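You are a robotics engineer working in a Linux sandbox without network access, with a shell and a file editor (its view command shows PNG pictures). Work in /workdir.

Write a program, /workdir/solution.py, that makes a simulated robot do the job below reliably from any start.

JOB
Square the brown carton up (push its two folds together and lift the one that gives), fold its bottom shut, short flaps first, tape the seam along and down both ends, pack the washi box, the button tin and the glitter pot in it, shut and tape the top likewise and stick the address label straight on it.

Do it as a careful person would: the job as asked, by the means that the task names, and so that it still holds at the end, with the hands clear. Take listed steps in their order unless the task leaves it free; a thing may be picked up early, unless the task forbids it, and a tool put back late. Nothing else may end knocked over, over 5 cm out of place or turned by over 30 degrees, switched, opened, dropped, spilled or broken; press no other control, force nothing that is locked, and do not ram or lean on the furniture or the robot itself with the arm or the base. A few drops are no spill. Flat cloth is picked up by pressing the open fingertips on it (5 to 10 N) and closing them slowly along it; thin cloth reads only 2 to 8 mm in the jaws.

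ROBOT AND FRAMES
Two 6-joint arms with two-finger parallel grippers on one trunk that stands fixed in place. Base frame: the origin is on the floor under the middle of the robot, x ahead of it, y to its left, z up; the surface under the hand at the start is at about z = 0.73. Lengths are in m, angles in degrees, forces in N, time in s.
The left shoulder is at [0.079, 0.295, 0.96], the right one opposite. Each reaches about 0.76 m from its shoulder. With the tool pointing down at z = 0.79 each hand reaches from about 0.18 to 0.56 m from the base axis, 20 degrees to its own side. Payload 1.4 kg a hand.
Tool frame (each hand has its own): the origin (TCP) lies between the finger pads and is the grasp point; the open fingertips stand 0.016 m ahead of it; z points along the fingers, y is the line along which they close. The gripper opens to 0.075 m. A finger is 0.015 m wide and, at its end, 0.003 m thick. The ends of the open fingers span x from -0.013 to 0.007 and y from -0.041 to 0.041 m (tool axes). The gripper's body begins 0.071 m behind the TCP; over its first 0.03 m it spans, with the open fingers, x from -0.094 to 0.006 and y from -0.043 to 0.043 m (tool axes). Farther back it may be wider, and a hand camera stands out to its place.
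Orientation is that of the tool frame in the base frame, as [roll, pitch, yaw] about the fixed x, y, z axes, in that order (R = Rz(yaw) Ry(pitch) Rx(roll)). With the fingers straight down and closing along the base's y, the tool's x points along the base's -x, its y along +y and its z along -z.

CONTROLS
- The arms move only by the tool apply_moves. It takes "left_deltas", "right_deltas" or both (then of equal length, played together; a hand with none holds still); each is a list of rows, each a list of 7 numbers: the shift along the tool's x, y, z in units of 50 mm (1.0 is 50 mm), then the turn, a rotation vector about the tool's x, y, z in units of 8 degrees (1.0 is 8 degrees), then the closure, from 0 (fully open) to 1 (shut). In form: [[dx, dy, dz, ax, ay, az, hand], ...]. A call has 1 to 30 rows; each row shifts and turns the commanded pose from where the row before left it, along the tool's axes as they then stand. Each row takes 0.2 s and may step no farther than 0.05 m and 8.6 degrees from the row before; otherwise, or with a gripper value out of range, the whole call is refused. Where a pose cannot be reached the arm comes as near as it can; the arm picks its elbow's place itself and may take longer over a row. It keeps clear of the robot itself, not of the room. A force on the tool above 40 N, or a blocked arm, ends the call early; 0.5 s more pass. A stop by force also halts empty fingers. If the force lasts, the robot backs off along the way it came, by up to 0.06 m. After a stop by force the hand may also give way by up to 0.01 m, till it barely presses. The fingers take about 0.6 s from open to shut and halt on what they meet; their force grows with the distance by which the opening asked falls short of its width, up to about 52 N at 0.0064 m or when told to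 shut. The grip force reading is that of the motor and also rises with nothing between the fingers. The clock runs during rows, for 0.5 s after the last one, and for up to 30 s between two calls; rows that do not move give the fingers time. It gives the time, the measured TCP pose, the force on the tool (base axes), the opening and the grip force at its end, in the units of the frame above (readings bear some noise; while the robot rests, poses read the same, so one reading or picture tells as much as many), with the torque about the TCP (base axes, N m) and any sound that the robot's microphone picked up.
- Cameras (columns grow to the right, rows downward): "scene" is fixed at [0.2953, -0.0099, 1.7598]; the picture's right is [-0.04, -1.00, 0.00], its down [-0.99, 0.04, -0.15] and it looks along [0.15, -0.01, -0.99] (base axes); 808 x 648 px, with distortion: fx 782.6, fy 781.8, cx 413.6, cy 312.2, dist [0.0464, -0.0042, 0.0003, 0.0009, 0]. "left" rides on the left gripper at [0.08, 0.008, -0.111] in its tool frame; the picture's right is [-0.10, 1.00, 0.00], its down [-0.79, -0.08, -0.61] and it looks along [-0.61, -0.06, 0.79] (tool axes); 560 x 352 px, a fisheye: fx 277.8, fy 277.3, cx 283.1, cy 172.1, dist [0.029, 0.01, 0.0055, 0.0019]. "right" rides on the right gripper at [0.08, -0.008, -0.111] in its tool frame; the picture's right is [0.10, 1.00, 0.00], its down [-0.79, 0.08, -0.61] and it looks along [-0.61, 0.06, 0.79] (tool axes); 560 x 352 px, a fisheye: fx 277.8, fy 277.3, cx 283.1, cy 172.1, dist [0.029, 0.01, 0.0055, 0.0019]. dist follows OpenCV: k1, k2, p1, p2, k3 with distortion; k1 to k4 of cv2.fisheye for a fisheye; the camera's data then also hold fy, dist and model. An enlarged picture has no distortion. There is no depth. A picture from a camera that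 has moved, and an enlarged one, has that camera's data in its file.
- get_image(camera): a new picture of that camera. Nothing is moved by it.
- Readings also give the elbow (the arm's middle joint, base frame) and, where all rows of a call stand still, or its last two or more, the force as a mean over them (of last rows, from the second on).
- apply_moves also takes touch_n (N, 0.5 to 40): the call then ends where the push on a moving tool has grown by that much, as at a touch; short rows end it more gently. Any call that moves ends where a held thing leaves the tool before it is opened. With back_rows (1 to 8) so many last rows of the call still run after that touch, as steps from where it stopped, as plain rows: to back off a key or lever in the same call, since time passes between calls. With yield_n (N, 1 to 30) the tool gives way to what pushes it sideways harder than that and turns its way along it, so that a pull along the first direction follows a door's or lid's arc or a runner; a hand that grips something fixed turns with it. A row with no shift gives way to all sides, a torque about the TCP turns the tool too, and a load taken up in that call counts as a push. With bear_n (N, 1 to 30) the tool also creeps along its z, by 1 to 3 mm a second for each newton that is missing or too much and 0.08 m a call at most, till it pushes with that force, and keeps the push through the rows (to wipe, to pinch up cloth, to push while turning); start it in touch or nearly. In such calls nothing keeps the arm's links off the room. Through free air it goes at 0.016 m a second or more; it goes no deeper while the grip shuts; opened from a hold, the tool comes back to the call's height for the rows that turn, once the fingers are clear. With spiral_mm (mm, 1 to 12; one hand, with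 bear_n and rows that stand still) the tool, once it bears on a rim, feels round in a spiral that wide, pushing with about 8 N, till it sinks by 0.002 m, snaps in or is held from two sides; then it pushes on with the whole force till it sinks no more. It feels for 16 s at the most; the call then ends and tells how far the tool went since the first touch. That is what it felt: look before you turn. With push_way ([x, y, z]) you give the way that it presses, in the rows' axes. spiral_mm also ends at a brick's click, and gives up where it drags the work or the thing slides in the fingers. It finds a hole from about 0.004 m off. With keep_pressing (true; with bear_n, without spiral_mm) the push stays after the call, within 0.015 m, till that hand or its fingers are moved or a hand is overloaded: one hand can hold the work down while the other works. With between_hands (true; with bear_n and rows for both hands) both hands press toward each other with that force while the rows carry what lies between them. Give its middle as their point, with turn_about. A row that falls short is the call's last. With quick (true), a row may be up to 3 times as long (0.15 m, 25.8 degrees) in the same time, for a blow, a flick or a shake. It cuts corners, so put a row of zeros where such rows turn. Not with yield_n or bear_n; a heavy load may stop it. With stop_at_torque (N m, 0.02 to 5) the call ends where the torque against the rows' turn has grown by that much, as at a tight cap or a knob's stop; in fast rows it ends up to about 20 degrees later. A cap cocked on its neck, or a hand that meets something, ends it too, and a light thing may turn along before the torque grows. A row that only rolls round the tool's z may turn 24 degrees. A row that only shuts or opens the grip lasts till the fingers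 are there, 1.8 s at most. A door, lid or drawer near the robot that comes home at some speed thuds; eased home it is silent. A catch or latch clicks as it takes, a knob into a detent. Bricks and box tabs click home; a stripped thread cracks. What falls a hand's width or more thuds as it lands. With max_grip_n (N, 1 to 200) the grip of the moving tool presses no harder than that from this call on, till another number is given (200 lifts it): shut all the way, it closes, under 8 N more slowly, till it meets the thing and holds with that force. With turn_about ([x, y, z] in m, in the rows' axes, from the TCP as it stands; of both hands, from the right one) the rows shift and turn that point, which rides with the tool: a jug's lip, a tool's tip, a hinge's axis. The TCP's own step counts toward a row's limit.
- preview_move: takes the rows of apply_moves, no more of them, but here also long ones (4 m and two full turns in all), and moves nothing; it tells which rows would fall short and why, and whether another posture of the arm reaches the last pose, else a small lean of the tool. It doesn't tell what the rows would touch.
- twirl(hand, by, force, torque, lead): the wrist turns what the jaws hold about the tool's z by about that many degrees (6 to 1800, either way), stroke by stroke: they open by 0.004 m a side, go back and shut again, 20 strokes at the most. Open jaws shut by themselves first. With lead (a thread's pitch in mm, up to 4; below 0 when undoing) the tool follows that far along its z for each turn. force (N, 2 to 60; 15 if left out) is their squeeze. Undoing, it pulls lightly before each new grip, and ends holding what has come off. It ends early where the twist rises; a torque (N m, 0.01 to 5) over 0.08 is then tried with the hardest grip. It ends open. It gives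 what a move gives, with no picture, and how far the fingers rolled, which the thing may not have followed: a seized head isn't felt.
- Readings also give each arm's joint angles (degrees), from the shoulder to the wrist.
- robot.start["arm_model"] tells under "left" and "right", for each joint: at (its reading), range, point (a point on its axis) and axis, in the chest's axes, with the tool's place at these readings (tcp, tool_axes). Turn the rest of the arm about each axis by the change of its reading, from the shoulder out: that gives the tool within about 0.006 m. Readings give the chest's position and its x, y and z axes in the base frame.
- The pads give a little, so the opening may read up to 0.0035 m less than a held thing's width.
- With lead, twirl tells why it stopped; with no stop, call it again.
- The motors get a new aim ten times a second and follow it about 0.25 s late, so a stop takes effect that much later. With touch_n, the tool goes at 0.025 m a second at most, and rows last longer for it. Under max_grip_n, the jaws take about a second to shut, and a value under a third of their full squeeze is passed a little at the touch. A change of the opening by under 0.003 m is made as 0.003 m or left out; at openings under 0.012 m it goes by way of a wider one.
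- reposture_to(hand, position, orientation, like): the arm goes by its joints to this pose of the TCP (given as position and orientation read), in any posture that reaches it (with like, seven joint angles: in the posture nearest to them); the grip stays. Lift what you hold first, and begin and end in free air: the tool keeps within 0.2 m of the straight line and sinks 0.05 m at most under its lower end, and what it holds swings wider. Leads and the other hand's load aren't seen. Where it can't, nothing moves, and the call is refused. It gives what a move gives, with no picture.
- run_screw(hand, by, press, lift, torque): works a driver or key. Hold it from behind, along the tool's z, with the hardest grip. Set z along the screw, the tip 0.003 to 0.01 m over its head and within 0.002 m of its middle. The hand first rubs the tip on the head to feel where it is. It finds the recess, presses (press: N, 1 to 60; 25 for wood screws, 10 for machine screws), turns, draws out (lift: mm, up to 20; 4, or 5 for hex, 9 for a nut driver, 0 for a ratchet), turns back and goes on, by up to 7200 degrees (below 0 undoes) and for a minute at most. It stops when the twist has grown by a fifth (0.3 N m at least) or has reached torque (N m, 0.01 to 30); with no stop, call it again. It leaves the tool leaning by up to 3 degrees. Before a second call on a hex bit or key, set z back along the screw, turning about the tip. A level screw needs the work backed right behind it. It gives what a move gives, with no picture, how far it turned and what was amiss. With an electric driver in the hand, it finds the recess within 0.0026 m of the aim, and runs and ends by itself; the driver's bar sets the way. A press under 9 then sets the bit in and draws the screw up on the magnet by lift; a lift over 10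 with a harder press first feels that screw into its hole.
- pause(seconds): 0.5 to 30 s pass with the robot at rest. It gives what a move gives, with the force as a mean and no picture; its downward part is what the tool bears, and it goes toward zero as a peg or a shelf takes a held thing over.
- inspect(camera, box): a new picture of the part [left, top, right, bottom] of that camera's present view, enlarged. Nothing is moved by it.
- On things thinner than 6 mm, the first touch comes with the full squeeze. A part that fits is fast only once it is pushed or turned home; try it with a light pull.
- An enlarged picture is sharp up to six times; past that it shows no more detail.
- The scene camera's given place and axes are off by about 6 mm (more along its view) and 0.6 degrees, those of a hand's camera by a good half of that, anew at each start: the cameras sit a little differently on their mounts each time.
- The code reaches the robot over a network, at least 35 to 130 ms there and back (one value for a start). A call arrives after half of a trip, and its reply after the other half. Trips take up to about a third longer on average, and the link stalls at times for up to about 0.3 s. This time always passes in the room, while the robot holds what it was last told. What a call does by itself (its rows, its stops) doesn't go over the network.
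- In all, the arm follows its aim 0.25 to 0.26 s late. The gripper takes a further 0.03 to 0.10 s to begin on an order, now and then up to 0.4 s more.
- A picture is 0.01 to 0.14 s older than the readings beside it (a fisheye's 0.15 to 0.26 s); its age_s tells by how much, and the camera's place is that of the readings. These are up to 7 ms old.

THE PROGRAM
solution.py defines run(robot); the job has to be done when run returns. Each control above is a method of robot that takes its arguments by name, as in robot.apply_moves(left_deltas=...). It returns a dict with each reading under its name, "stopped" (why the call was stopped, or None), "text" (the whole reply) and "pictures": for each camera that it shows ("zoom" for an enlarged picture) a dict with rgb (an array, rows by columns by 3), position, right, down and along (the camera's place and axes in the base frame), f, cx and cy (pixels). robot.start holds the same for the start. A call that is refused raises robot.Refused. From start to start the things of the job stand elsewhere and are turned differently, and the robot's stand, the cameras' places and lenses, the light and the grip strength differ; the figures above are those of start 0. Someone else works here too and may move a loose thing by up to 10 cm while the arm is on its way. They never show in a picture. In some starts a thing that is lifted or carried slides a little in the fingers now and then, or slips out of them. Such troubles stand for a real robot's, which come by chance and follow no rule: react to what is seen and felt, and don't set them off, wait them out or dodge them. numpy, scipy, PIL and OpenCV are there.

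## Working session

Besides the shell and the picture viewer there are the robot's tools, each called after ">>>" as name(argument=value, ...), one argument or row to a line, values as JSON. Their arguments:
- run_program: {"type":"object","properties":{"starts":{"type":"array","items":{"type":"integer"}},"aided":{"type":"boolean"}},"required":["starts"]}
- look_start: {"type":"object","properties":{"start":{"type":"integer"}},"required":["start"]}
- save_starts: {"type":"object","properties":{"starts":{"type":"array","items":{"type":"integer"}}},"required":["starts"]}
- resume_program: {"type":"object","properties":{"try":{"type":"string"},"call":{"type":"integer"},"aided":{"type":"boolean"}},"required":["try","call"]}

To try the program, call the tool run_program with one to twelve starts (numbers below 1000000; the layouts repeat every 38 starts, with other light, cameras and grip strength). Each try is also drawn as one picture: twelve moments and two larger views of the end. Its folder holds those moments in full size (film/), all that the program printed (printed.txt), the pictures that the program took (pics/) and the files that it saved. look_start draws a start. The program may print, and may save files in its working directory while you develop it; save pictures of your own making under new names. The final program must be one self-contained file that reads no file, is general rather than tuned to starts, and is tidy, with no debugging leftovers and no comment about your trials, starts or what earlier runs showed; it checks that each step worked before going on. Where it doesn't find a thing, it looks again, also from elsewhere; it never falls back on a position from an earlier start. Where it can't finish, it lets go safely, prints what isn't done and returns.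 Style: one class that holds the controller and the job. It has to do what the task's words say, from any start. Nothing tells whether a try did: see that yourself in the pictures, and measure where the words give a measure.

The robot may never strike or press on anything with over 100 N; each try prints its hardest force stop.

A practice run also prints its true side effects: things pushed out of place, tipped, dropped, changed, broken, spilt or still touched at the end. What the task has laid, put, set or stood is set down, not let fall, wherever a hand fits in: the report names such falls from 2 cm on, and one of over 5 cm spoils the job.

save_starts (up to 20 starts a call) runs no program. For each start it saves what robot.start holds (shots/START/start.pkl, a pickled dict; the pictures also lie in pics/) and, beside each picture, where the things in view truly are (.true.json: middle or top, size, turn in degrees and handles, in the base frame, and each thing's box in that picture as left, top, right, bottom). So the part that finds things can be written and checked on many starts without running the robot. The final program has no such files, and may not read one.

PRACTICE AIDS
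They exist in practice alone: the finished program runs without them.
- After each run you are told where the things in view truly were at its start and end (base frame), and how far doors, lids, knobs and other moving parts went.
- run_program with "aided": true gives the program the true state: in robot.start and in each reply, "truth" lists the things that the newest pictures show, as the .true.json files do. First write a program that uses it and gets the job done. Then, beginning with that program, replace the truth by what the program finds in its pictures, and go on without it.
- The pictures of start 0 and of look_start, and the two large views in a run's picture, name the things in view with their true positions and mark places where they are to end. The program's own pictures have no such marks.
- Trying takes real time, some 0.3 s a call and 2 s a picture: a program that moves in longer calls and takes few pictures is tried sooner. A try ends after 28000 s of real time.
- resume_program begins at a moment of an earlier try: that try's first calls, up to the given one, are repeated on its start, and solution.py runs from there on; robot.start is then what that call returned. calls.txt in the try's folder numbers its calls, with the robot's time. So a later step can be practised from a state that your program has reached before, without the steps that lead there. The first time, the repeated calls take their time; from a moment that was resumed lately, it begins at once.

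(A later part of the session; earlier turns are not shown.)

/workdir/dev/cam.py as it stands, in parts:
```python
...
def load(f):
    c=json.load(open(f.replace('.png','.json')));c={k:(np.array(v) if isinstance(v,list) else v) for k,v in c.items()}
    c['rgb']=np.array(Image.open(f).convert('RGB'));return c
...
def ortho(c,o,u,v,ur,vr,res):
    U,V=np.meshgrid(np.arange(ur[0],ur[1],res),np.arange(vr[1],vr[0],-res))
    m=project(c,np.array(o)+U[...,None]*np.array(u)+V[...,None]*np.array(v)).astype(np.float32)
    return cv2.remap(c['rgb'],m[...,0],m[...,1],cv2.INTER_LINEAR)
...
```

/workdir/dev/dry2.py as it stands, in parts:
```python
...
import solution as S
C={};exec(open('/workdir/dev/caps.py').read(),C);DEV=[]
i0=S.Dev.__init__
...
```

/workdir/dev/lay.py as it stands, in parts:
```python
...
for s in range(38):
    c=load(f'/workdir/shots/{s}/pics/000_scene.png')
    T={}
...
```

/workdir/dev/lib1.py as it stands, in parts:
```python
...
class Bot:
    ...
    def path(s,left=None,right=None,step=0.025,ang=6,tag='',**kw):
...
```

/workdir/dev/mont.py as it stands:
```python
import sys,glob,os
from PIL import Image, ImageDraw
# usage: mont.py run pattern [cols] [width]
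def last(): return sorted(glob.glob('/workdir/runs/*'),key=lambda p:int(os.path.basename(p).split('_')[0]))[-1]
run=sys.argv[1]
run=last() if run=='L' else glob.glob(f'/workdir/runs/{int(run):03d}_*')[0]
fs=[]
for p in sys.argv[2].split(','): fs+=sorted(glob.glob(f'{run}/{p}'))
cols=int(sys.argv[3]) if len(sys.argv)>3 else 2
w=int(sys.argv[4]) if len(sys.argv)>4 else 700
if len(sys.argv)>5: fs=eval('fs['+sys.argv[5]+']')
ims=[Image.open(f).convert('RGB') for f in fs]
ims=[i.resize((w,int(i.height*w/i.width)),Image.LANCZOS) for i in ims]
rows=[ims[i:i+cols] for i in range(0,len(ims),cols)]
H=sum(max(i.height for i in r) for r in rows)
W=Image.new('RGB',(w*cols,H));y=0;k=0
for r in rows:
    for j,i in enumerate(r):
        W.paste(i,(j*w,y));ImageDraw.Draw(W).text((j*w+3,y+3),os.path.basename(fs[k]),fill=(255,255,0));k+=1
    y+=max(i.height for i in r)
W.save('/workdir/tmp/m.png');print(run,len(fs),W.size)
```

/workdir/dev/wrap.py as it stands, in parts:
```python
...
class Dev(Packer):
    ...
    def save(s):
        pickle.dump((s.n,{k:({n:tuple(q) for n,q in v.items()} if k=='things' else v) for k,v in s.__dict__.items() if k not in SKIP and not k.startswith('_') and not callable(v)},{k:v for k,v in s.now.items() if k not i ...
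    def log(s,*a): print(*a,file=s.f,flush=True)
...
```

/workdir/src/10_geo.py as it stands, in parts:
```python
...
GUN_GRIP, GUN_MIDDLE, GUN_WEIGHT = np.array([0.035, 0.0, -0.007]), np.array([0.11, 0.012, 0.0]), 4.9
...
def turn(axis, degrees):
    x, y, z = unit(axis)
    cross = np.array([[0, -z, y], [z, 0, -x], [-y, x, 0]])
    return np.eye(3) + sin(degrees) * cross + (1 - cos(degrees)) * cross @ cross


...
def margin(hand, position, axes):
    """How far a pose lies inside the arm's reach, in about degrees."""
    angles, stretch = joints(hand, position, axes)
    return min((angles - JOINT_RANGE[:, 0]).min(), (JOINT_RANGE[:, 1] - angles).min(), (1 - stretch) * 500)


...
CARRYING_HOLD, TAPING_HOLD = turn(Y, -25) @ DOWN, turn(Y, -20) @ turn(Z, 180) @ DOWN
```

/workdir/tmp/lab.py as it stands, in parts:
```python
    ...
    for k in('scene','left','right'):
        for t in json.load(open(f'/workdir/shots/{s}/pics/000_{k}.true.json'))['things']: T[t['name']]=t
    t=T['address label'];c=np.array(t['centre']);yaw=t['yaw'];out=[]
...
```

>>> resume_program(
  try="072_start22",
  call=479,
  aided=true,
)

```text
start 22: the program ran to its end; ended at 943 s after 35 calls; force stops 0; side effects: none; picture: runs/074_start22/film.png
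truly, at the start (base frame, m): brown carton middle [0.484, -0.094, 0.732], turned -91.0 degrees; washi box middle [0.57, 0.227, 0.75], turned -108.0 degrees; brown carton inside top [0.442, -0.094, 0.813], turned -91.0 degrees; button tin middle [0.664, 0.248, 0.752], turned -95.0 degrees; glitter pot middle [0.641, 0.162, 0.761], turned -105.0 degrees; address label middle [0.765, 0.175, 0.811], turned -105.0 degrees; brown carton left bottom flap middle [0.4, -0.063, 0.738], turned to 0.0 degrees (shut 90.0, open 0.0); brown carton front bottom flap middle [0.395, -0.093, 0.732], turned to 0.0 degrees (shut 90.0, open 0.0); brown carton back bottom flap middle [0.393, -0.253, 0.741], turned to 0.0 degrees (shut 90.0, open 0.0); brown carton left wall middle [0.485, -0.064, 0.738], turned to 2.0 degrees (shut 90.0, open 0.0); brown carton back wall middle [0.482, -0.254, 0.741], turned to 178.0 degrees (shut 90.0, open 0.0); brown carton left top flap middle [0.57, -0.065, 0.738], turned to 0.0 degrees (shut 90.0, open 0.0); brown carton front top flap middle [0.573, -0.095, 0.732], turned to 0.0 degrees (shut 90.0, open 0.0); brown carton back top flap middle [0.571, -0.255, 0.741], turned to 0.0 degrees (shut 90.0, open 0.0)
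truly, at the end (base frame, m): brown carton middle [0.534, -0.127, 0.78], turned -75.0 degrees; address label middle [0.478, -0.133, 0.83], turned -165.0 degrees; red tape gun middle [0.457, -0.601, 0.759], turned 23.0 degrees; brown carton right top flap middle [0.474, -0.216, 0.824], turned to 90.0 degrees (shut 90.0, open 0.0); brown carton right wall middle [0.484, -0.256, 0.78], turned to 90.1 degrees (shut 90.0, open 0.0); brown carton back top flap middle [0.415, -0.158, 0.828], turned to 90.2 degrees (shut 90.0, open 0.0); brown carton back wall middle [0.376, -0.169, 0.78], turned to 89.9 degrees (shut 90.0, open 0.0); brown carton front top flap middle [0.495, -0.137, 0.828], turned to 90.3 degrees (shut 90.0, open 0.0); brown carton left wall middle [0.426, -0.04, 0.78], turned to 90.1 degrees (shut 90.0, open 0.0)
truly, parts that move: brown carton left bottom flap turns from 90 (shut) to 0 (open) degrees: 0 at the start, 0 to 0 on the way, 0 at the end; brown carton front bottom flap turns from 90 (shut) to 0 (open) degrees: 0 at the start, 0 to 0 on the way, 0 at the end; brown carton back bottom flap turns from 90 (shut) to 0 (open) degrees: 0 at the start, 0 to 0 on the way, 0 at the end; brown carton left wall turns from 90 (shut) to 0 (open) degrees: 2 at the start, 2 to 90.1 on the way, 90.1 at the end; brown carton back wall turns from 90 (shut) to 0 (open) degrees: 178 at the start, 89.9 to 178 on the way, 89.9 at the end; brown carton left top flap turns from 90 (shut) to 0 (open) degrees: 0 at the start, 0 to 90 on the way, 90 at the end; brown carton front top flap turns from 90 (shut) to 0 (open) degrees: 0 at the start, 0 to 90.3 on the way, 90.3 at the end; brown carton back top flap turns from 90 (shut) to 0 (open) degrees: 0 at the start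, 0 to 90.3 on the way, 90.2 at the end
```

```bash
cd /workdir; dev/lg 400 250 | grep -vE 'inspect|get_im' | sed "s/'size': \[0.076, 0.114, 0.0\], //" | cut -c1-100 | tail -32; python3 dev/mont.py L 'pics/*zoom.png' 4 330 2:
```

```text
484 914 run:tr l [477 -118 943] e [0 -1 2] [0 0 0] F [-1 1 2] o 0 m 42 
 LABEL {'centre': [0.484, -0.148, 0.915], 'yaw': -164.0, 'tilt': 32, 'foot_top_z': [0.888, 0.942]} [
486 916 run:mo l [475 -117 909] e [-1 0 -2] [1 1 0] F [0 0 2] o 0 m 42 
 LABEL {'centre': [0.482, -0.146, 0.879], 'yaw': -164.0, 'tilt': 34, 'foot_top_z': [0.85, 0.909]} ['
488 917 run:mo l [474 -116 888] e [-2 -1 -3] [1 1 0] F [1 -1 3] o 0 m 42 
 LABEL {'centre': [0.481, -0.144, 0.859], 'yaw': -164.0, 'tilt': 33, 'foot_top_z': [0.83, 0.888]} ['
490 918 run:mo l [470 -112 873] e [-4 -3 2] [-1 0 -1] F [0 0 2] o 0 m 46 
 LABEL {'centre': [0.478, -0.144, 0.852], 'yaw': -165.0, 'tilt': 25, 'foot_top_z': [0.83, 0.875]} ['
492 919 run:mo l [469 -105 852] e [-4 -2 -1] [-1 0 -1] F [-2 0 -2] o 0 m 50 
 LABEL {'centre': [0.478, -0.138, 0.842], 'yaw': -164.0, 'tilt': 7, 'foot_top_z': [0.83, 0.854]} ['l
494 920 run:mo l [470 -103 846] e [-1 -5 7] [-2 -1 -2] F [-2 0 2] o 0 m 52 
 LABEL {'centre': [0.479, -0.136, 0.84], 'yaw': -165.0, 'tilt': 1, 'foot_top_z': [0.83, 0.851]} ['la
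496 923 run:mo r [496 -170 867] e [4 0 -4] [-1 -2 1] F [-7 0 -1] o 0 m 14 
497 924 run:tr r [492 -170 871] e [0 1 0] [0 0 0] F [-9 0 0] o 0 m 12 
498 926 run:mo r [488 -172 829] e [-4 -1 -2] [0 1 0] F [0 0 6] o 0 m 21 
 LABEL {'centre': [0.479, -0.136, 0.84], 'yaw': -165.0, 'tilt': 0, 'foot_top_z': [0.829, 0.851]} ['l
500 927 run:gr l [470 -102 843] e [-1 -4 4] [-1 -1 -1] F [2 -2 0] o 11 m 52 
 LABEL {'centre': [0.479, -0.134, 0.836], 'yaw': -165.0, 'tilt': 0, 'foot_top_z': [0.829, 0.843]} ['
502 928 run:mo l [460 -61 846] e [0 -2 -5] [1 0 0] F [4 -3 -2] o 11 m 49 
 LABEL {'centre': [0.478, -0.133, 0.83], 'yaw': -165.0, 'tilt': 0, 'foot_top_z': [0.829, 0.831]} ['l
504 930 run:sh l [464 21 907] e [5 0 -4] [1 -1 0] F [4 -1 -2] o 11 m 43 
505 931 run:mo r [493 -170 866] e [0 0 -5] [0 0 0] F [2 0 -2] o 0 m 12 
 LABEL {'centre': [0.478, -0.133, 0.83], 'yaw': -165.0, 'tilt': 0, 'foot_top_z': [0.829, 0.831]} ['l
507 934 run:mo r [483 -148 846] e [-2 -1 -5] [0 1 0] F [1 0 -2] o 0 m 19 
 LABEL {'centre': [0.478, -0.133, 0.83], 'yaw': -165.0, 'tilt': 0, 'foot_top_z': [0.829, 0.831]} ['l
509 937 run:mo r [478 -123 847] e [-1 -1 -4] [0 1 0] F [-1 0 -2] o 0 m 22 
 LABEL {'centre': [0.478, -0.133, 0.83], 'yaw': -165.0, 'tilt': 0, 'foot_top_z': [0.829, 0.831]} ['l
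511 940 run:mo r [470 -99 848] e [-1 -1 -3] [0 1 0] F [5 0 -1] o 0 m 24 
 LABEL {'centre': [0.478, -0.133, 0.83], 'yaw': -165.0, 'tilt': 0, 'foot_top_z': [0.829, 0.831]} ['l
513 943 park:sw l [337 324 1001] e [7 -6 1] [-1 -1 1] F [3 1 3] o 11 m 22 
513 943 park:sw r [334 -499 998] e [4 1 -2] [0 -1 -1] F [3 -3 2] o 0 m 11 
 LABEL {'centre': [0.478, -0.133, 0.83], 'yaw': -165.0, 'tilt': 0, 'foot_top_z': [0.829, 0.831]} [] 
/workdir/runs/074_start22 12 (1320, 792)
```

View /workdir/tmp/m.png

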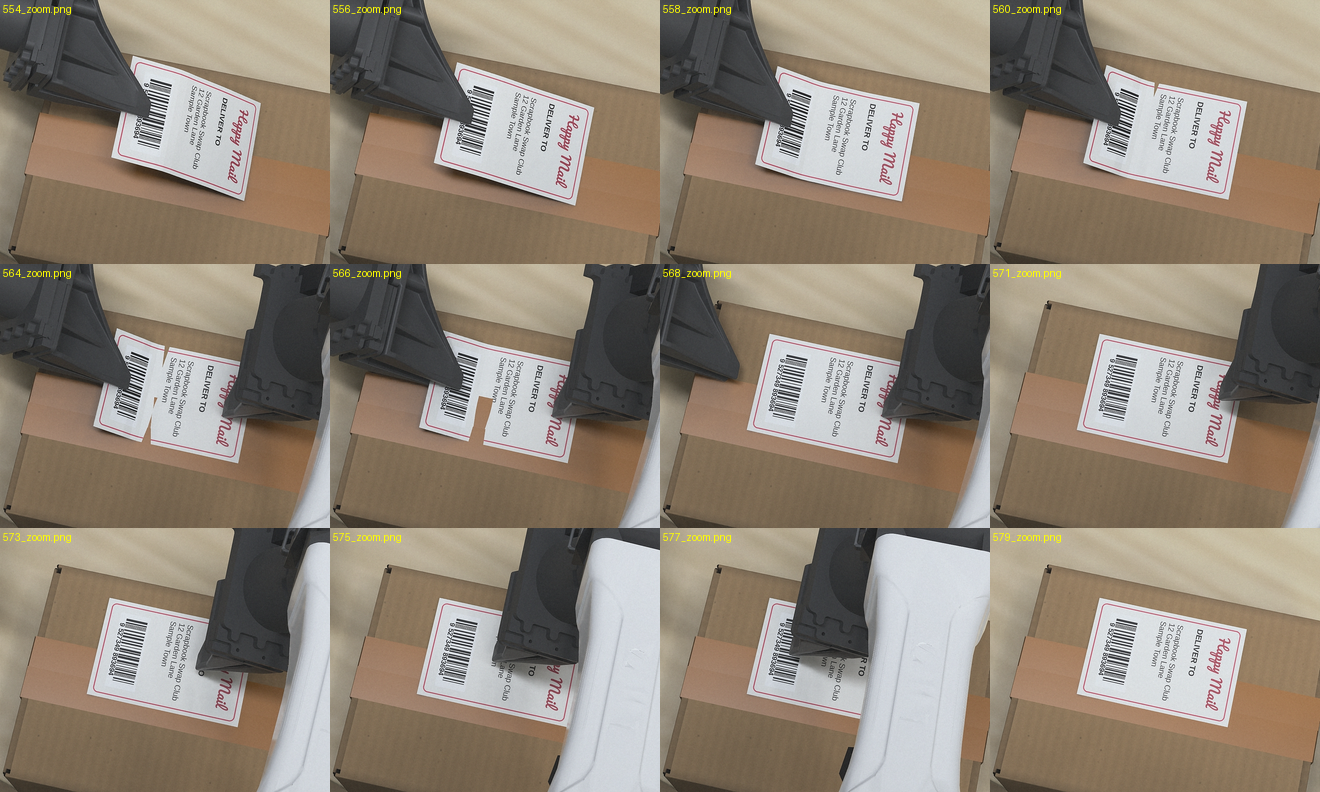

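```bash
cd /workdir; cat > tmp/edge.py <<'E'
import json,numpy as np,sys
sys.path.insert(0,'/workdir/dev')
from cam import *
ims=[];E={}
for s in range(38):
    c=load(f'/workdir/shots/{s}/pics/000_scene.png')
    T={}
    for k in('scene','left','right'):
        for t in json.load(open(f'/workdir/shots/{s}/pics/000_{k}.true.json'))['things']: T[t['name']]=t
    res=0.004;im=ortho(c,[0,0,0.73],[0,-1,0],[1,0,0],(-0.4,0.9),(0.1,0.86),res)
    g=cv2.GaussianBlur(np.log(im.astype(np.float32).mean(2)+1),(0,0),1);v=ndimage=cv2.erode((im.sum(2)>0).astype(np.uint8),np.ones((9,9)))>0
    d=np.where(v[1:-1],np.clip(g[:-2]-g[2:],-0.15,0.15),0).sum(1);x=0.86-res*(np.arange(len(d))+1);d[x>0.42]=0;e=x[d.argmax()];E[s]=round(float(e),3)
    im=np.clip(im*(150/np.median(im[im.sum(2)>0])),0,255).astype(np.uint8)
    px=lambda p:(int((-p[1]+0.4)/res),int((0.86-p[0])/res))
    cv2.line(im,px((e,0.4)),px((e,0.3)),(255,0,0));cv2.line(im,px((0.33,-0.675)),px((0.62,-0.56)),(0,0,255),2)
    cv2.putText(im,f'{s} {e:.2f}',(2,12),0,0.45,(255,255,0))
    if s in(1,12,19,29,21,5,16,9,25,4,35,10,26,37,20,31): ims.append(im)
    print(s,E[s],[(n[:9],T[n]['centre'][:2]) for n in T if not any(k in n for k in('carton ','washi','button','glitter','label','mat')) or n=='carton leaflet'] if s<12 else '',end=' ' if s>=12 else '\n')
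json.dump(E,open('/workdir/dev/edges.json','w'))
Image.fromarray(np.vstack([np.hstack(ims[i:i+4]) for i in range(0,16,4)])).save('/workdir/tmp/m.png')
E
python3 tmp/edge.py
```

```text
0 0.308 [('brown car', [0.472, -0.069])]
1 0.22 [('brown car', [0.34, -0.098])]
2 0.344 [('brown car', [0.5, -0.183])]
3 0.364 [('brown car', [0.478, -0.199])]
4 0.364 [('brown car', [0.491, -0.227])]
5 0.192 [('brown car', [0.417, -0.164])]
6 0.34 []
7 0.16 [('brown car', [0.5, -0.198])]
8 0.344 [('brown car', [0.479, -0.084])]
9 0.34 [('brown car', [0.483, -0.172])]
10 0.296 []
11 0.252 [('brown car', [0.439, -0.093])]
12 0.236  13 0.256  14 0.356  15 0.236  16 0.192  17 0.252  18 0.292  19 0.344  20 0.248  21 0.196  22 0.352  23 0.288  24 0.256  25 0.3  26 0.3  27 0.3  28 0.3  29 0.252  30 0.16  31 0.316  32 0.264  33 0.352  34 0.2  35 0.184  36 0.256  37 0.196  
```

View /workdir/tmp/m.png

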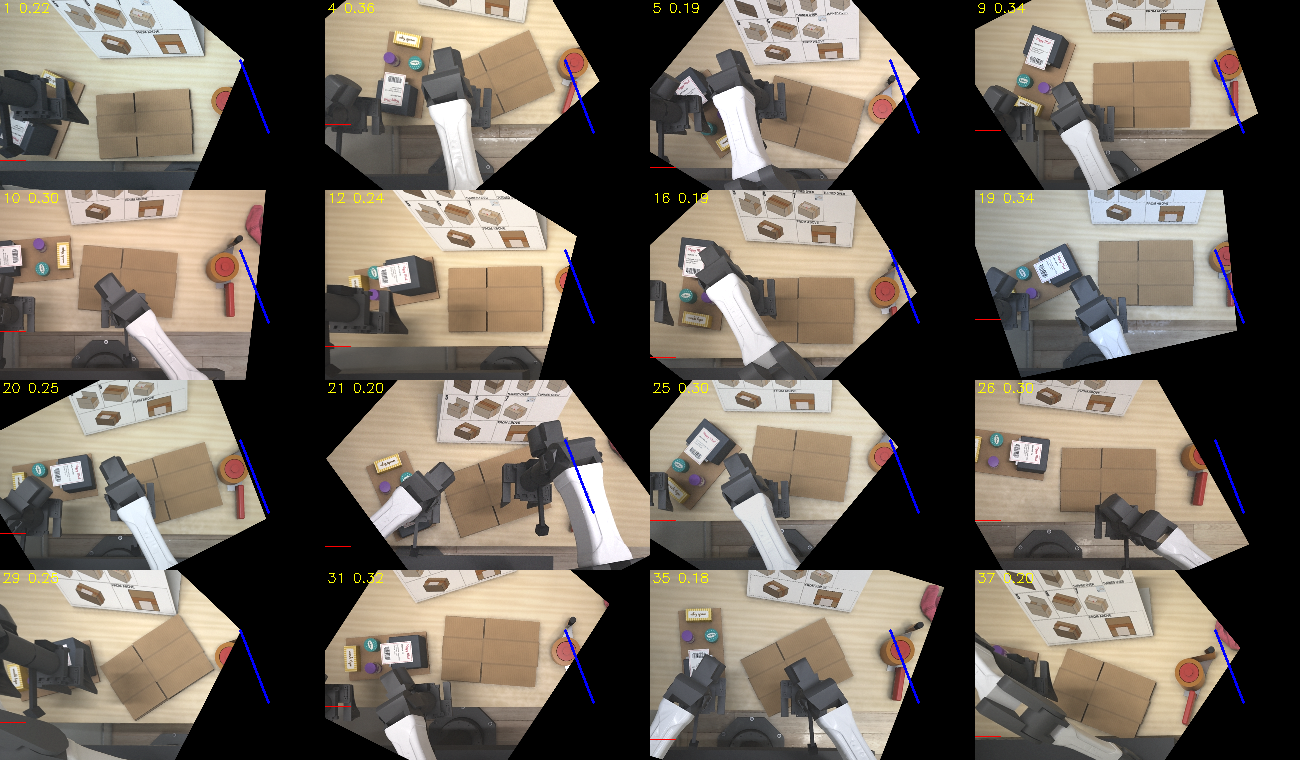

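```bash
cd /workdir; ls src; cat src/60_pack.py | head -30; python3 - <<'E'
import json,numpy as np
exec(open('/workdir/src/10_geo.py').read())
for x in(0.3,0.34,0.39,0.42):
  for yaw in(15,22,30):
    p=np.array([x,-0.65,0.759])+turn(Z,yaw)@GUN_GRIP
    print(x,yaw,[[round(margin('right',p+u*Z,turn(Z,yaw)@H)) for u in(0,0.13)] for H in(CARRYING_HOLD,TAPING_HOLD)],end='; ')
  print()
for s in range(38):
    T={}
    for k in('scene','left','right'):
        for t in json.load(open(f'/workdir/shots/{s}/pics/000_{k}.true.json'))['things']: T[t['name']]=t
    g=T.get('red tape gun');l=T.get('carton leaflet')
    print(s,g and (g.get('handles'),g['yaw']),l and l['centre'][:2],end=' | ')
E
```

```text
10_geo.py
20_ctl.py
40_carton.py
50_tape.py
60_pack.py

    # The goods

    def others(self, name):
        return [block for other, block in self.things.items() if other != name]

    def grasp(self, thing, yaw, lean):
        """The pose that takes a thing by its sides, the camera toward yaw + 180 and lowered by the lean."""
        length, width, height = thing.size
        offset = [0.45 * (width - length), 0, FINGERTIP * cos(lean) - 0.011 - 0.2 * height]
        return thing.top + turn(Z, yaw) @ offset, leaning('left', 0, lean, yaw)

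    def best_grasp(self, hand, name, thing, leans):
        """Worth, yaw and lean of the best way to take a thing. The worth is below zero where there is none."""
        def worth(yaw, lean):
            position, axes = self.grasp(thing, yaw, lean)
            reach = min(margin(hand, position + up * Z, axes) for up in (0, 0.07)) - 2
            return reach if reach < 0 else min(1.5 * reach, 1000 * clearance(position, axes, blocks) - 5, 20) * (1 - abs(lean) / 150)

        blocks = self.others(name)
        yaws = range(-180, 180, 12) if thing.size[0] == thing.size[1] else (thing.yaw, thing.yaw + 180)
        return max((worth(yaw, lean), yaw, lean) for yaw in yaws for lean in leans)

    def take(self, hand, name, yaw, lean):
        """Lifts a thing a little. False where the fingers did not get it."""
        position, axes = self.grasp(self.things[name], yaw, lean)
        self.closure[hand] = OPEN
        self.travel(hand, position + 0.065 * Z, axes)
        self.trim(hand)
        self.move(0.012, **{hand: (position + self.sight(hand, name), axes)})
0.3 15 [[50, 33], [16, 16]]; 0.3 22 [[42, 30], [24, 24]]; 0.3 30 [[34, 25], [32, 26]]; 
0.34 15 [[54, 32], [11, 11]]; 0.34 22 [[47, 28], [19, 19]]; 0.34 30 [[38, 24], [27, 25]]; 
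0.39 15 [[51, 28], [5, 5]]; 0.39 22 [[47, 24], [13, 13]]; 0.39 30 [[43, 19], [22, 22]]; 
0.42 15 [[46, 21], [2, 2]]; 0.42 22 [[43, 18], [10, 10]]; 0.42 30 [[39, 14], [19, 19]]; 
0 None None | 1 None None | 2 None None | 3 None None | 4 None None | 5 None None | 6 None None | 7 None None | 8 None None | 9 None None | 10 None None | 11 None None | 12 None None | 13 None None | 14 None None | 15 None None | 16 None None | 17 None None | 18 None None | 19 None None | 20 None None | 21 None None | 22 None None | 23 None None | 24 None None | 25 None None | 26 None None | 27 None None | 28 None None | 29 None None | 30 None None | 31 None None | 32 None None | 33 None None | 34 None None | 35 None None | 36 None None | 37 None None | 
```

```bash
cd /workdir && ls && wc -l src/*.py dev/*.py && cat src/10_geo.py src/20_ctl.py
```

```text
__pycache__
dev
pics
runs
shots
solution.py
src
start0
tmp
  160 src/10_geo.py
  107 src/20_ctl.py
  218 src/40_carton.py
   64 src/50_tape.py
  138 src/60_pack.py
   10 dev/aik.py
   27 dev/cam.py
   31 dev/caps.py
   23 dev/dry.py
   49 dev/dry2.py
   22 dev/geo.py
   72 dev/kin.py
   22 dev/lay.py
   14 dev/lib0.py
  215 dev/lib1.py
   21 dev/mont.py
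  121 dev/wrap.py
 1314 total
"""Squares up, closes, packs, tapes and labels a carton with two arms."""
from collections import namedtuple

import cv2
import numpy as np
from scipy import ndimage, optimize
from scipy.spatial.transform import Rotation

X, Y, Z = np.eye(3)
DOWN = np.diag([-1.0, 1.0, -1.0])
HANDS = ('left', 'right')
SIDE = {'left': 1, 'right': -1}
OPEN, SHUT = 0.0, 1.0
JOINT_RANGE = np.array([[-148, 173], [-88, 118], [2, 175], [-88, 88], [2, 178], [-118, 118]])
STIFFNESS = np.array([300, 300, 300, 25, 14, 12])
FINGERTIP = 0.016

TABLE = 0.73
HALF_LENGTH, HALF_WIDTH, WALL, FLAP, CARD = 0.1134, 0.0833, 0.096, 0.08, 0.0035
HEADING = 15
ROLLER, ROLLER_RADIUS = np.array([0.231, -0.034, 0.0]), 0.012
GUN_GRIP, GUN_MIDDLE, GUN_WEIGHT = np.array([0.035, 0.0, -0.007]), np.array([0.11, 0.012, 0.0]), 4.9
MAT, FLOOR = TABLE + 0.006, TABLE + 0.008
GOODS = {'button tin': (0.052, 0.052, 0.032), 'glitter pot': (0.042, 0.042, 0.05), 'washi box': (0.1, 0.046, 0.028)}
SLOTS = {'button tin': (-0.028, 0.064, -20), 'glitter pot': (0.03, -0.006, 0), 'washi box': (-0.032, -0.032, 0)}
GUN_REST = np.array([0.39, -0.65, TABLE + 0.029]), 22


def unit(vector):
    return np.asarray(vector, float) / np.linalg.norm(vector)


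def sin(degrees):
    return np.sin(np.radians(degrees))


def cos(degrees):
    return np.cos(np.radians(degrees))


def wrap(degrees, period=360):
    return (degrees + period / 2) % period - period / 2


def turn(axis, degrees):
    x, y, z = unit(axis)
    cross = np.array([[0, -z, y], [z, 0, -x], [-y, x, 0]])
    return np.eye(3) + sin(degrees) * cross + (1 - cos(degrees)) * cross @ cross


def turn_vector(axes):
    return Rotation.from_matrix(axes).as_rotvec(degrees=True)


def axes_from(z, x):
    z = unit(z)
    x = unit(x - z * (x @ z))
    return np.column_stack([x, np.cross(z, x), z])


def tip(point, axes):
    """The tool pose that puts the fingertips at a point."""
    return np.asarray(point, float) - FINGERTIP * axes[:, 2], axes


def leaning(hand, sideways, forward, yaw=0):
    """Tool axes with the fingers down, tilted toward the other hand and away from the robot."""
    return turn(Z, yaw) @ turn(X, -SIDE[hand] * sideways) @ turn(Y, -forward) @ DOWN


def slanting(hand, slope, forward, yaw):
    """Tool axes with the fingers sloping down toward the other hand, closing level, the camera on top."""
    return turn(Z, yaw) @ turn(Y, -forward) @ turn(X, -SIDE[hand] * (90 - slope)) @ turn(Z, -90 * -SIDE[hand]) @ DOWN


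def joints(hand, position, axes):
    """Joint angles for a tool pose, and the arm's stretch (over 1: out of reach)."""
    mirror = -SIDE[hand]
    wrist = position - axes @ [0.044, 0, 0.1664] - [0.06, -0.3 * mirror, 0.96]
    heading = np.degrees(np.arctan2(wrist[1], wrist[0]))
    local = turn(Z, -heading) @ axes
    pitch, yaw = np.arctan2(-local[2, 2], local[0, 2]), np.arcsin(np.clip(local[1, 2], -1, 1))
    out = np.hypot(*wrist[:2]) - 0.02 - 0.074 * np.cos(pitch)
    up = wrist[2] + 0.074 * np.sin(pitch)
    upper, fore, span = 0.264, 0.25224, np.hypot(out, up)
    shoulder = np.arctan2(out, up) - np.arccos(np.clip((upper**2 + span**2 - fore**2) / (2 * upper * span), -1, 1))
    elbow = np.pi + 0.24018 - np.arccos(np.clip((upper**2 + fore**2 - span**2) / (2 * upper * fore), -1, 1))
    back = np.array([np.sin(pitch), 0, np.cos(pitch)]) @ local
    roll = np.arctan2(back[1], -back[0])
    rest = np.degrees([shoulder, elbow, pitch - shoulder - elbow + np.pi / 2, np.pi / 2 - mirror * yaw, mirror * roll])
    return np.r_[mirror * heading, rest], span / (upper + fore)


def tool_pose(hand, angles):
    """The tool pose for joint angles."""
    mirror = -SIDE[hand]
    heading, shoulder, elbow, bend, yaw, roll = angles
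    forearm = shoulder + elbow - 13.761
    arm = turn(Z, mirror * heading)
    link = arm @ turn(Y, shoulder + elbow + bend - 90)
    axes = link @ turn(Z, mirror * (90 - yaw)) @ axes_from(X, -Z) @ turn(Z, mirror * roll)
    wrist = arm @ (0.02 * X + 0.264 * turn(Y, shoulder) @ Z + 0.25224 * turn(Y, forearm) @ Z) + 0.074 * link @ X
    return wrist + [0.06, -0.3 * mirror, 0.96] + axes @ [0.044, 0, 0.1664], axes


def margin(hand, position, axes):
    """How far a pose lies inside the arm's reach, in about degrees."""
    angles, stretch = joints(hand, position, axes)
    return min((angles - JOINT_RANGE[:, 0]).min(), (JOINT_RANGE[:, 1] - angles).min(), (1 - stretch) * 500)


NUDGES = [turn(axis, by) for axis in (X, Y, Z, X + Y, X - Y, X + Z, X - Z, Y + Z, Y - Z) for by in (2, -2)]


def eased(hand, position, axes, pivot):
    """The pose, tilted about a point of the tool as far as is needed to reach it."""
    point = position + axes @ pivot
    for _ in range(30):
        if margin(hand, point - axes @ pivot, axes) >= 2:
            break
        axes = max((nudge @ axes for nudge in NUDGES), key=lambda a: margin(hand, point - a @ pivot, a))
    return point - axes @ pivot, axes


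def pushing(hand, position, axes, forces):
    """The aim at which the soft arm, at this pose, exerts the forces, each given with its point on the tool."""
    angles = joints(hand, position, axes)[0]
    poses = [tool_pose(hand, angles + step) for step in np.vstack([np.zeros(6), np.eye(6)])]
    torque = np.zeros(6)
    for point, force in forces:
        places = np.array([p + a @ point for p, a in poses])
        torque += np.degrees(places[1:] - places[0]) @ force
    if not torque.any():
        return position, axes
    return tool_pose(hand, np.clip(angles + np.degrees(torque / STIFFNESS), *(JOINT_RANGE + [1, -1]).T))


# An upright box: the middle of its top, its turn, and its length, width and height.
Block = namedtuple('Block', 'top yaw size')

# The open hand as balls in the tool's axes: x, y, z and radius. The first two are the fingertips.
HAND_BALLS = np.array([(x, side * y, z, radius) for x, y, z, radius in (
    (-0.003, 0.038, 0.012, 0.007), (0, 0.038, -0.02, 0.008), (-0.025, 0.038, -0.012, 0.008), (-0.05, 0.038, -0.036, 0.008),
    (-0.08, 0.036, -0.064, 0.01), (-0.08, 0.03, -0.088, 0.016), (-0.008, 0.03, -0.088, 0.016), (-0.044, 0.01, -0.125, 0.04),
    (-0.044, 0.01, -0.17, 0.04), (0.04, 0, -0.122, 0.01), (0.088, 0.005, -0.12, 0.02)) for side in (1, -1)])


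def distance(points, block):
    local = (points - block.top) @ turn(Z, block.yaw)
    local[..., :2] = abs(local[..., :2]) - np.array(block.size[:2]) / 2
    return np.linalg.norm(np.maximum(local, 0), axis=-1)


def clearance(position, axes, blocks):
    """The least gap between the hand and the blocks or the mat."""
    points, radii = position + HAND_BALLS[:, :3] @ axes.T, HAND_BALLS[:, 3]
    return min((points[:, 2] - MAT - radii)[6:].min(), *((distance(points, block) - radii).min() for block in blocks))


CARRYING_HOLD, TAPING_HOLD = turn(Y, -25) @ DOWN, turn(Y, -20) @ turn(Z, 180) @ DOWN


class Packer:
    """Drives both arms through the job. A step that cannot be finished raises RuntimeError."""

    def __init__(self, robot):
        self.robot = robot
        self.now = robot.start
        self.aim = {hand: self.pose(hand) for hand in HANDS}
        self.closure = {hand: OPEN for hand in HANDS}
        self.goal = dict(self.aim)
        self.sag = {hand: (np.zeros(3), np.eye(3)) for hand in HANDS}
        self.push = {hand: np.zeros(3) for hand in HANDS}
        self.pivot = {hand: FINGERTIP * Z for hand in HANDS}
        self.load = {hand: (np.zeros(3), np.zeros(3)) for hand in HANDS}

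    # Moving

    def pose(self, hand):
        axes = Rotation.from_euler('xyz', self.now[hand + '_orientation'], degrees=True).as_matrix()
        return np.array(self.now[hand + '_position'], float), axes

    def tip_of(self, hand):
        position, axes = self.pose(hand)
        return position + axes @ self.pivot[hand]

    def play(self, poses, **limits):
        """Sends the poses as rows. Returns False where the robot stopped on the way."""
        count = max(map(len, poses.values()))
        for first in range(0, count, 30):
            deltas = {}
            for hand, way in poses.items():
                rows = deltas[hand + '_deltas'] = []
                for position, axes in way[first:first + 30]:
                    at, facing = self.aim[hand]
                    rows.append([*(facing.T @ (position - at) / 0.05).tolist(),
                                 *(turn_vector(facing.T @ axes) / 8).tolist(), float(self.closure[hand])])
                    self.aim[hand] = position, axes
            self.now = self.robot.apply_moves(**deltas, **limits)
            if self.now['stopped'] or any(' hand out' in key for key in self.now):
                for hand in poses:
                    self.aim[hand] = self.goal[hand] = self.pose(hand)
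                return False
        return True

    def move(self, step=0.03, degrees=7, limits=None, **ways):
        """Takes each named hand straight through a pose or a list of poses, in step with the other.

        A pose may carry a third item, the force with which the hand pushes from there on."""
        ways = {hand: way if isinstance(way, list) else [way] for hand, way in ways.items()}
        poses = {hand: [self.aim[hand]] for hand in ways}
        for index in range(max(map(len, ways.values()))):
            legs = {}
            for hand, way in ways.items():
                position, axes, *push = way[min(index, len(way) - 1)]
                self.push[hand] = push[0] if push else self.push[hand]
                self.goal[hand] = position, axes = eased(hand, position, axes, self.pivot[hand])
                droop, twist = self.sag[hand]
                position, axes = eased(hand, position + droop, twist @ axes, self.pivot[hand])
                position, axes = pushing(hand, position, axes, [(self.pivot[hand], self.push[hand]), self.load[hand]])
                at, facing = poses[hand][-1]
                legs[hand] = at, facing, position - at, turn_vector(facing.T @ axes)
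            count = max(1, *(int(np.ceil(max(np.linalg.norm(shift) / step, np.linalg.norm(roll) / degrees) - 1e-6))
                             for _, _, shift, roll in legs.values()))
            for hand, (at, facing, shift, roll) in legs.items():
                poses[hand] += [(at + part * shift, facing @ Rotation.from_rotvec(part * roll, degrees=True).as_matrix())
                                for part in np.arange(1, count + 1) / count]
        return self.play({hand: way[1:] for hand, way in poses.items()}, **(limits or {}))

    def swing(self, **goals):
        """Takes each named hand to a pose by its joints, through free air."""
        ends = {}
        for hand, goal in goals.items():
            self.sag[hand], self.push[hand] = (np.zeros(3), np.eye(3)), np.zeros(3)
            self.goal[hand] = eased(hand, *goal[:2], self.pivot[hand])
            end = pushing(hand, *self.goal[hand], [self.load[hand]])
            ends[hand] = np.clip(joints(hand, *self.aim[hand])[0], *JOINT_RANGE.T), joints(hand, *end)[0]
        for count in range(1, 200):
            poses = {hand: [self.aim[hand]] + [tool_pose(hand, a + (b - a) * (k + 1) / count) for k in range(count)]
                     for hand, (a, b) in ends.items()}
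            if all(np.linalg.norm(p[0] - q[0]) < 0.045 and np.linalg.norm(turn_vector(p[1].T @ q[1])) < 8.3
                   for way in poses.values() for p, q in zip(way, way[1:])):
                break
        return self.play({hand: way[1:] for hand, way in poses.items()})

    def shift(self, step=0.03, **shifts):
        return self.move(step, **{hand: (self.goal[hand][0] + by, self.goal[hand][1]) for hand, by in shifts.items()})

    def lag(self, hand):
        """How far the working point is off its goal."""
        position, axes = self.goal[hand]
        return self.tip_of(hand) - position - axes @ self.pivot[hand]

    def trim(self, *hands):
        """Measures how far the soft arms hang off their goal in free air, and allows for it from here on."""
        for hand in hands:
            (position, axes), (wanted, facing), (droop, twist) = self.pose(hand), self.goal[hand], self.sag[hand]
            self.sag[hand] = droop + 0.8 * (wanted - position), twist @ Rotation.from_rotvec(
                0.8 * turn_vector(facing @ axes.T), degrees=True).as_matrix()
        return self.move(**{hand: self.goal[hand] for hand in hands})

    def grip(self, force=200, **closures):
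        self.closure.update(closures)
        return self.play({hand: [self.aim[hand]] for hand in closures}, max_grip_n=force)

    def wait(self, seconds):
        self.now = self.robot.pause(seconds=seconds)
```

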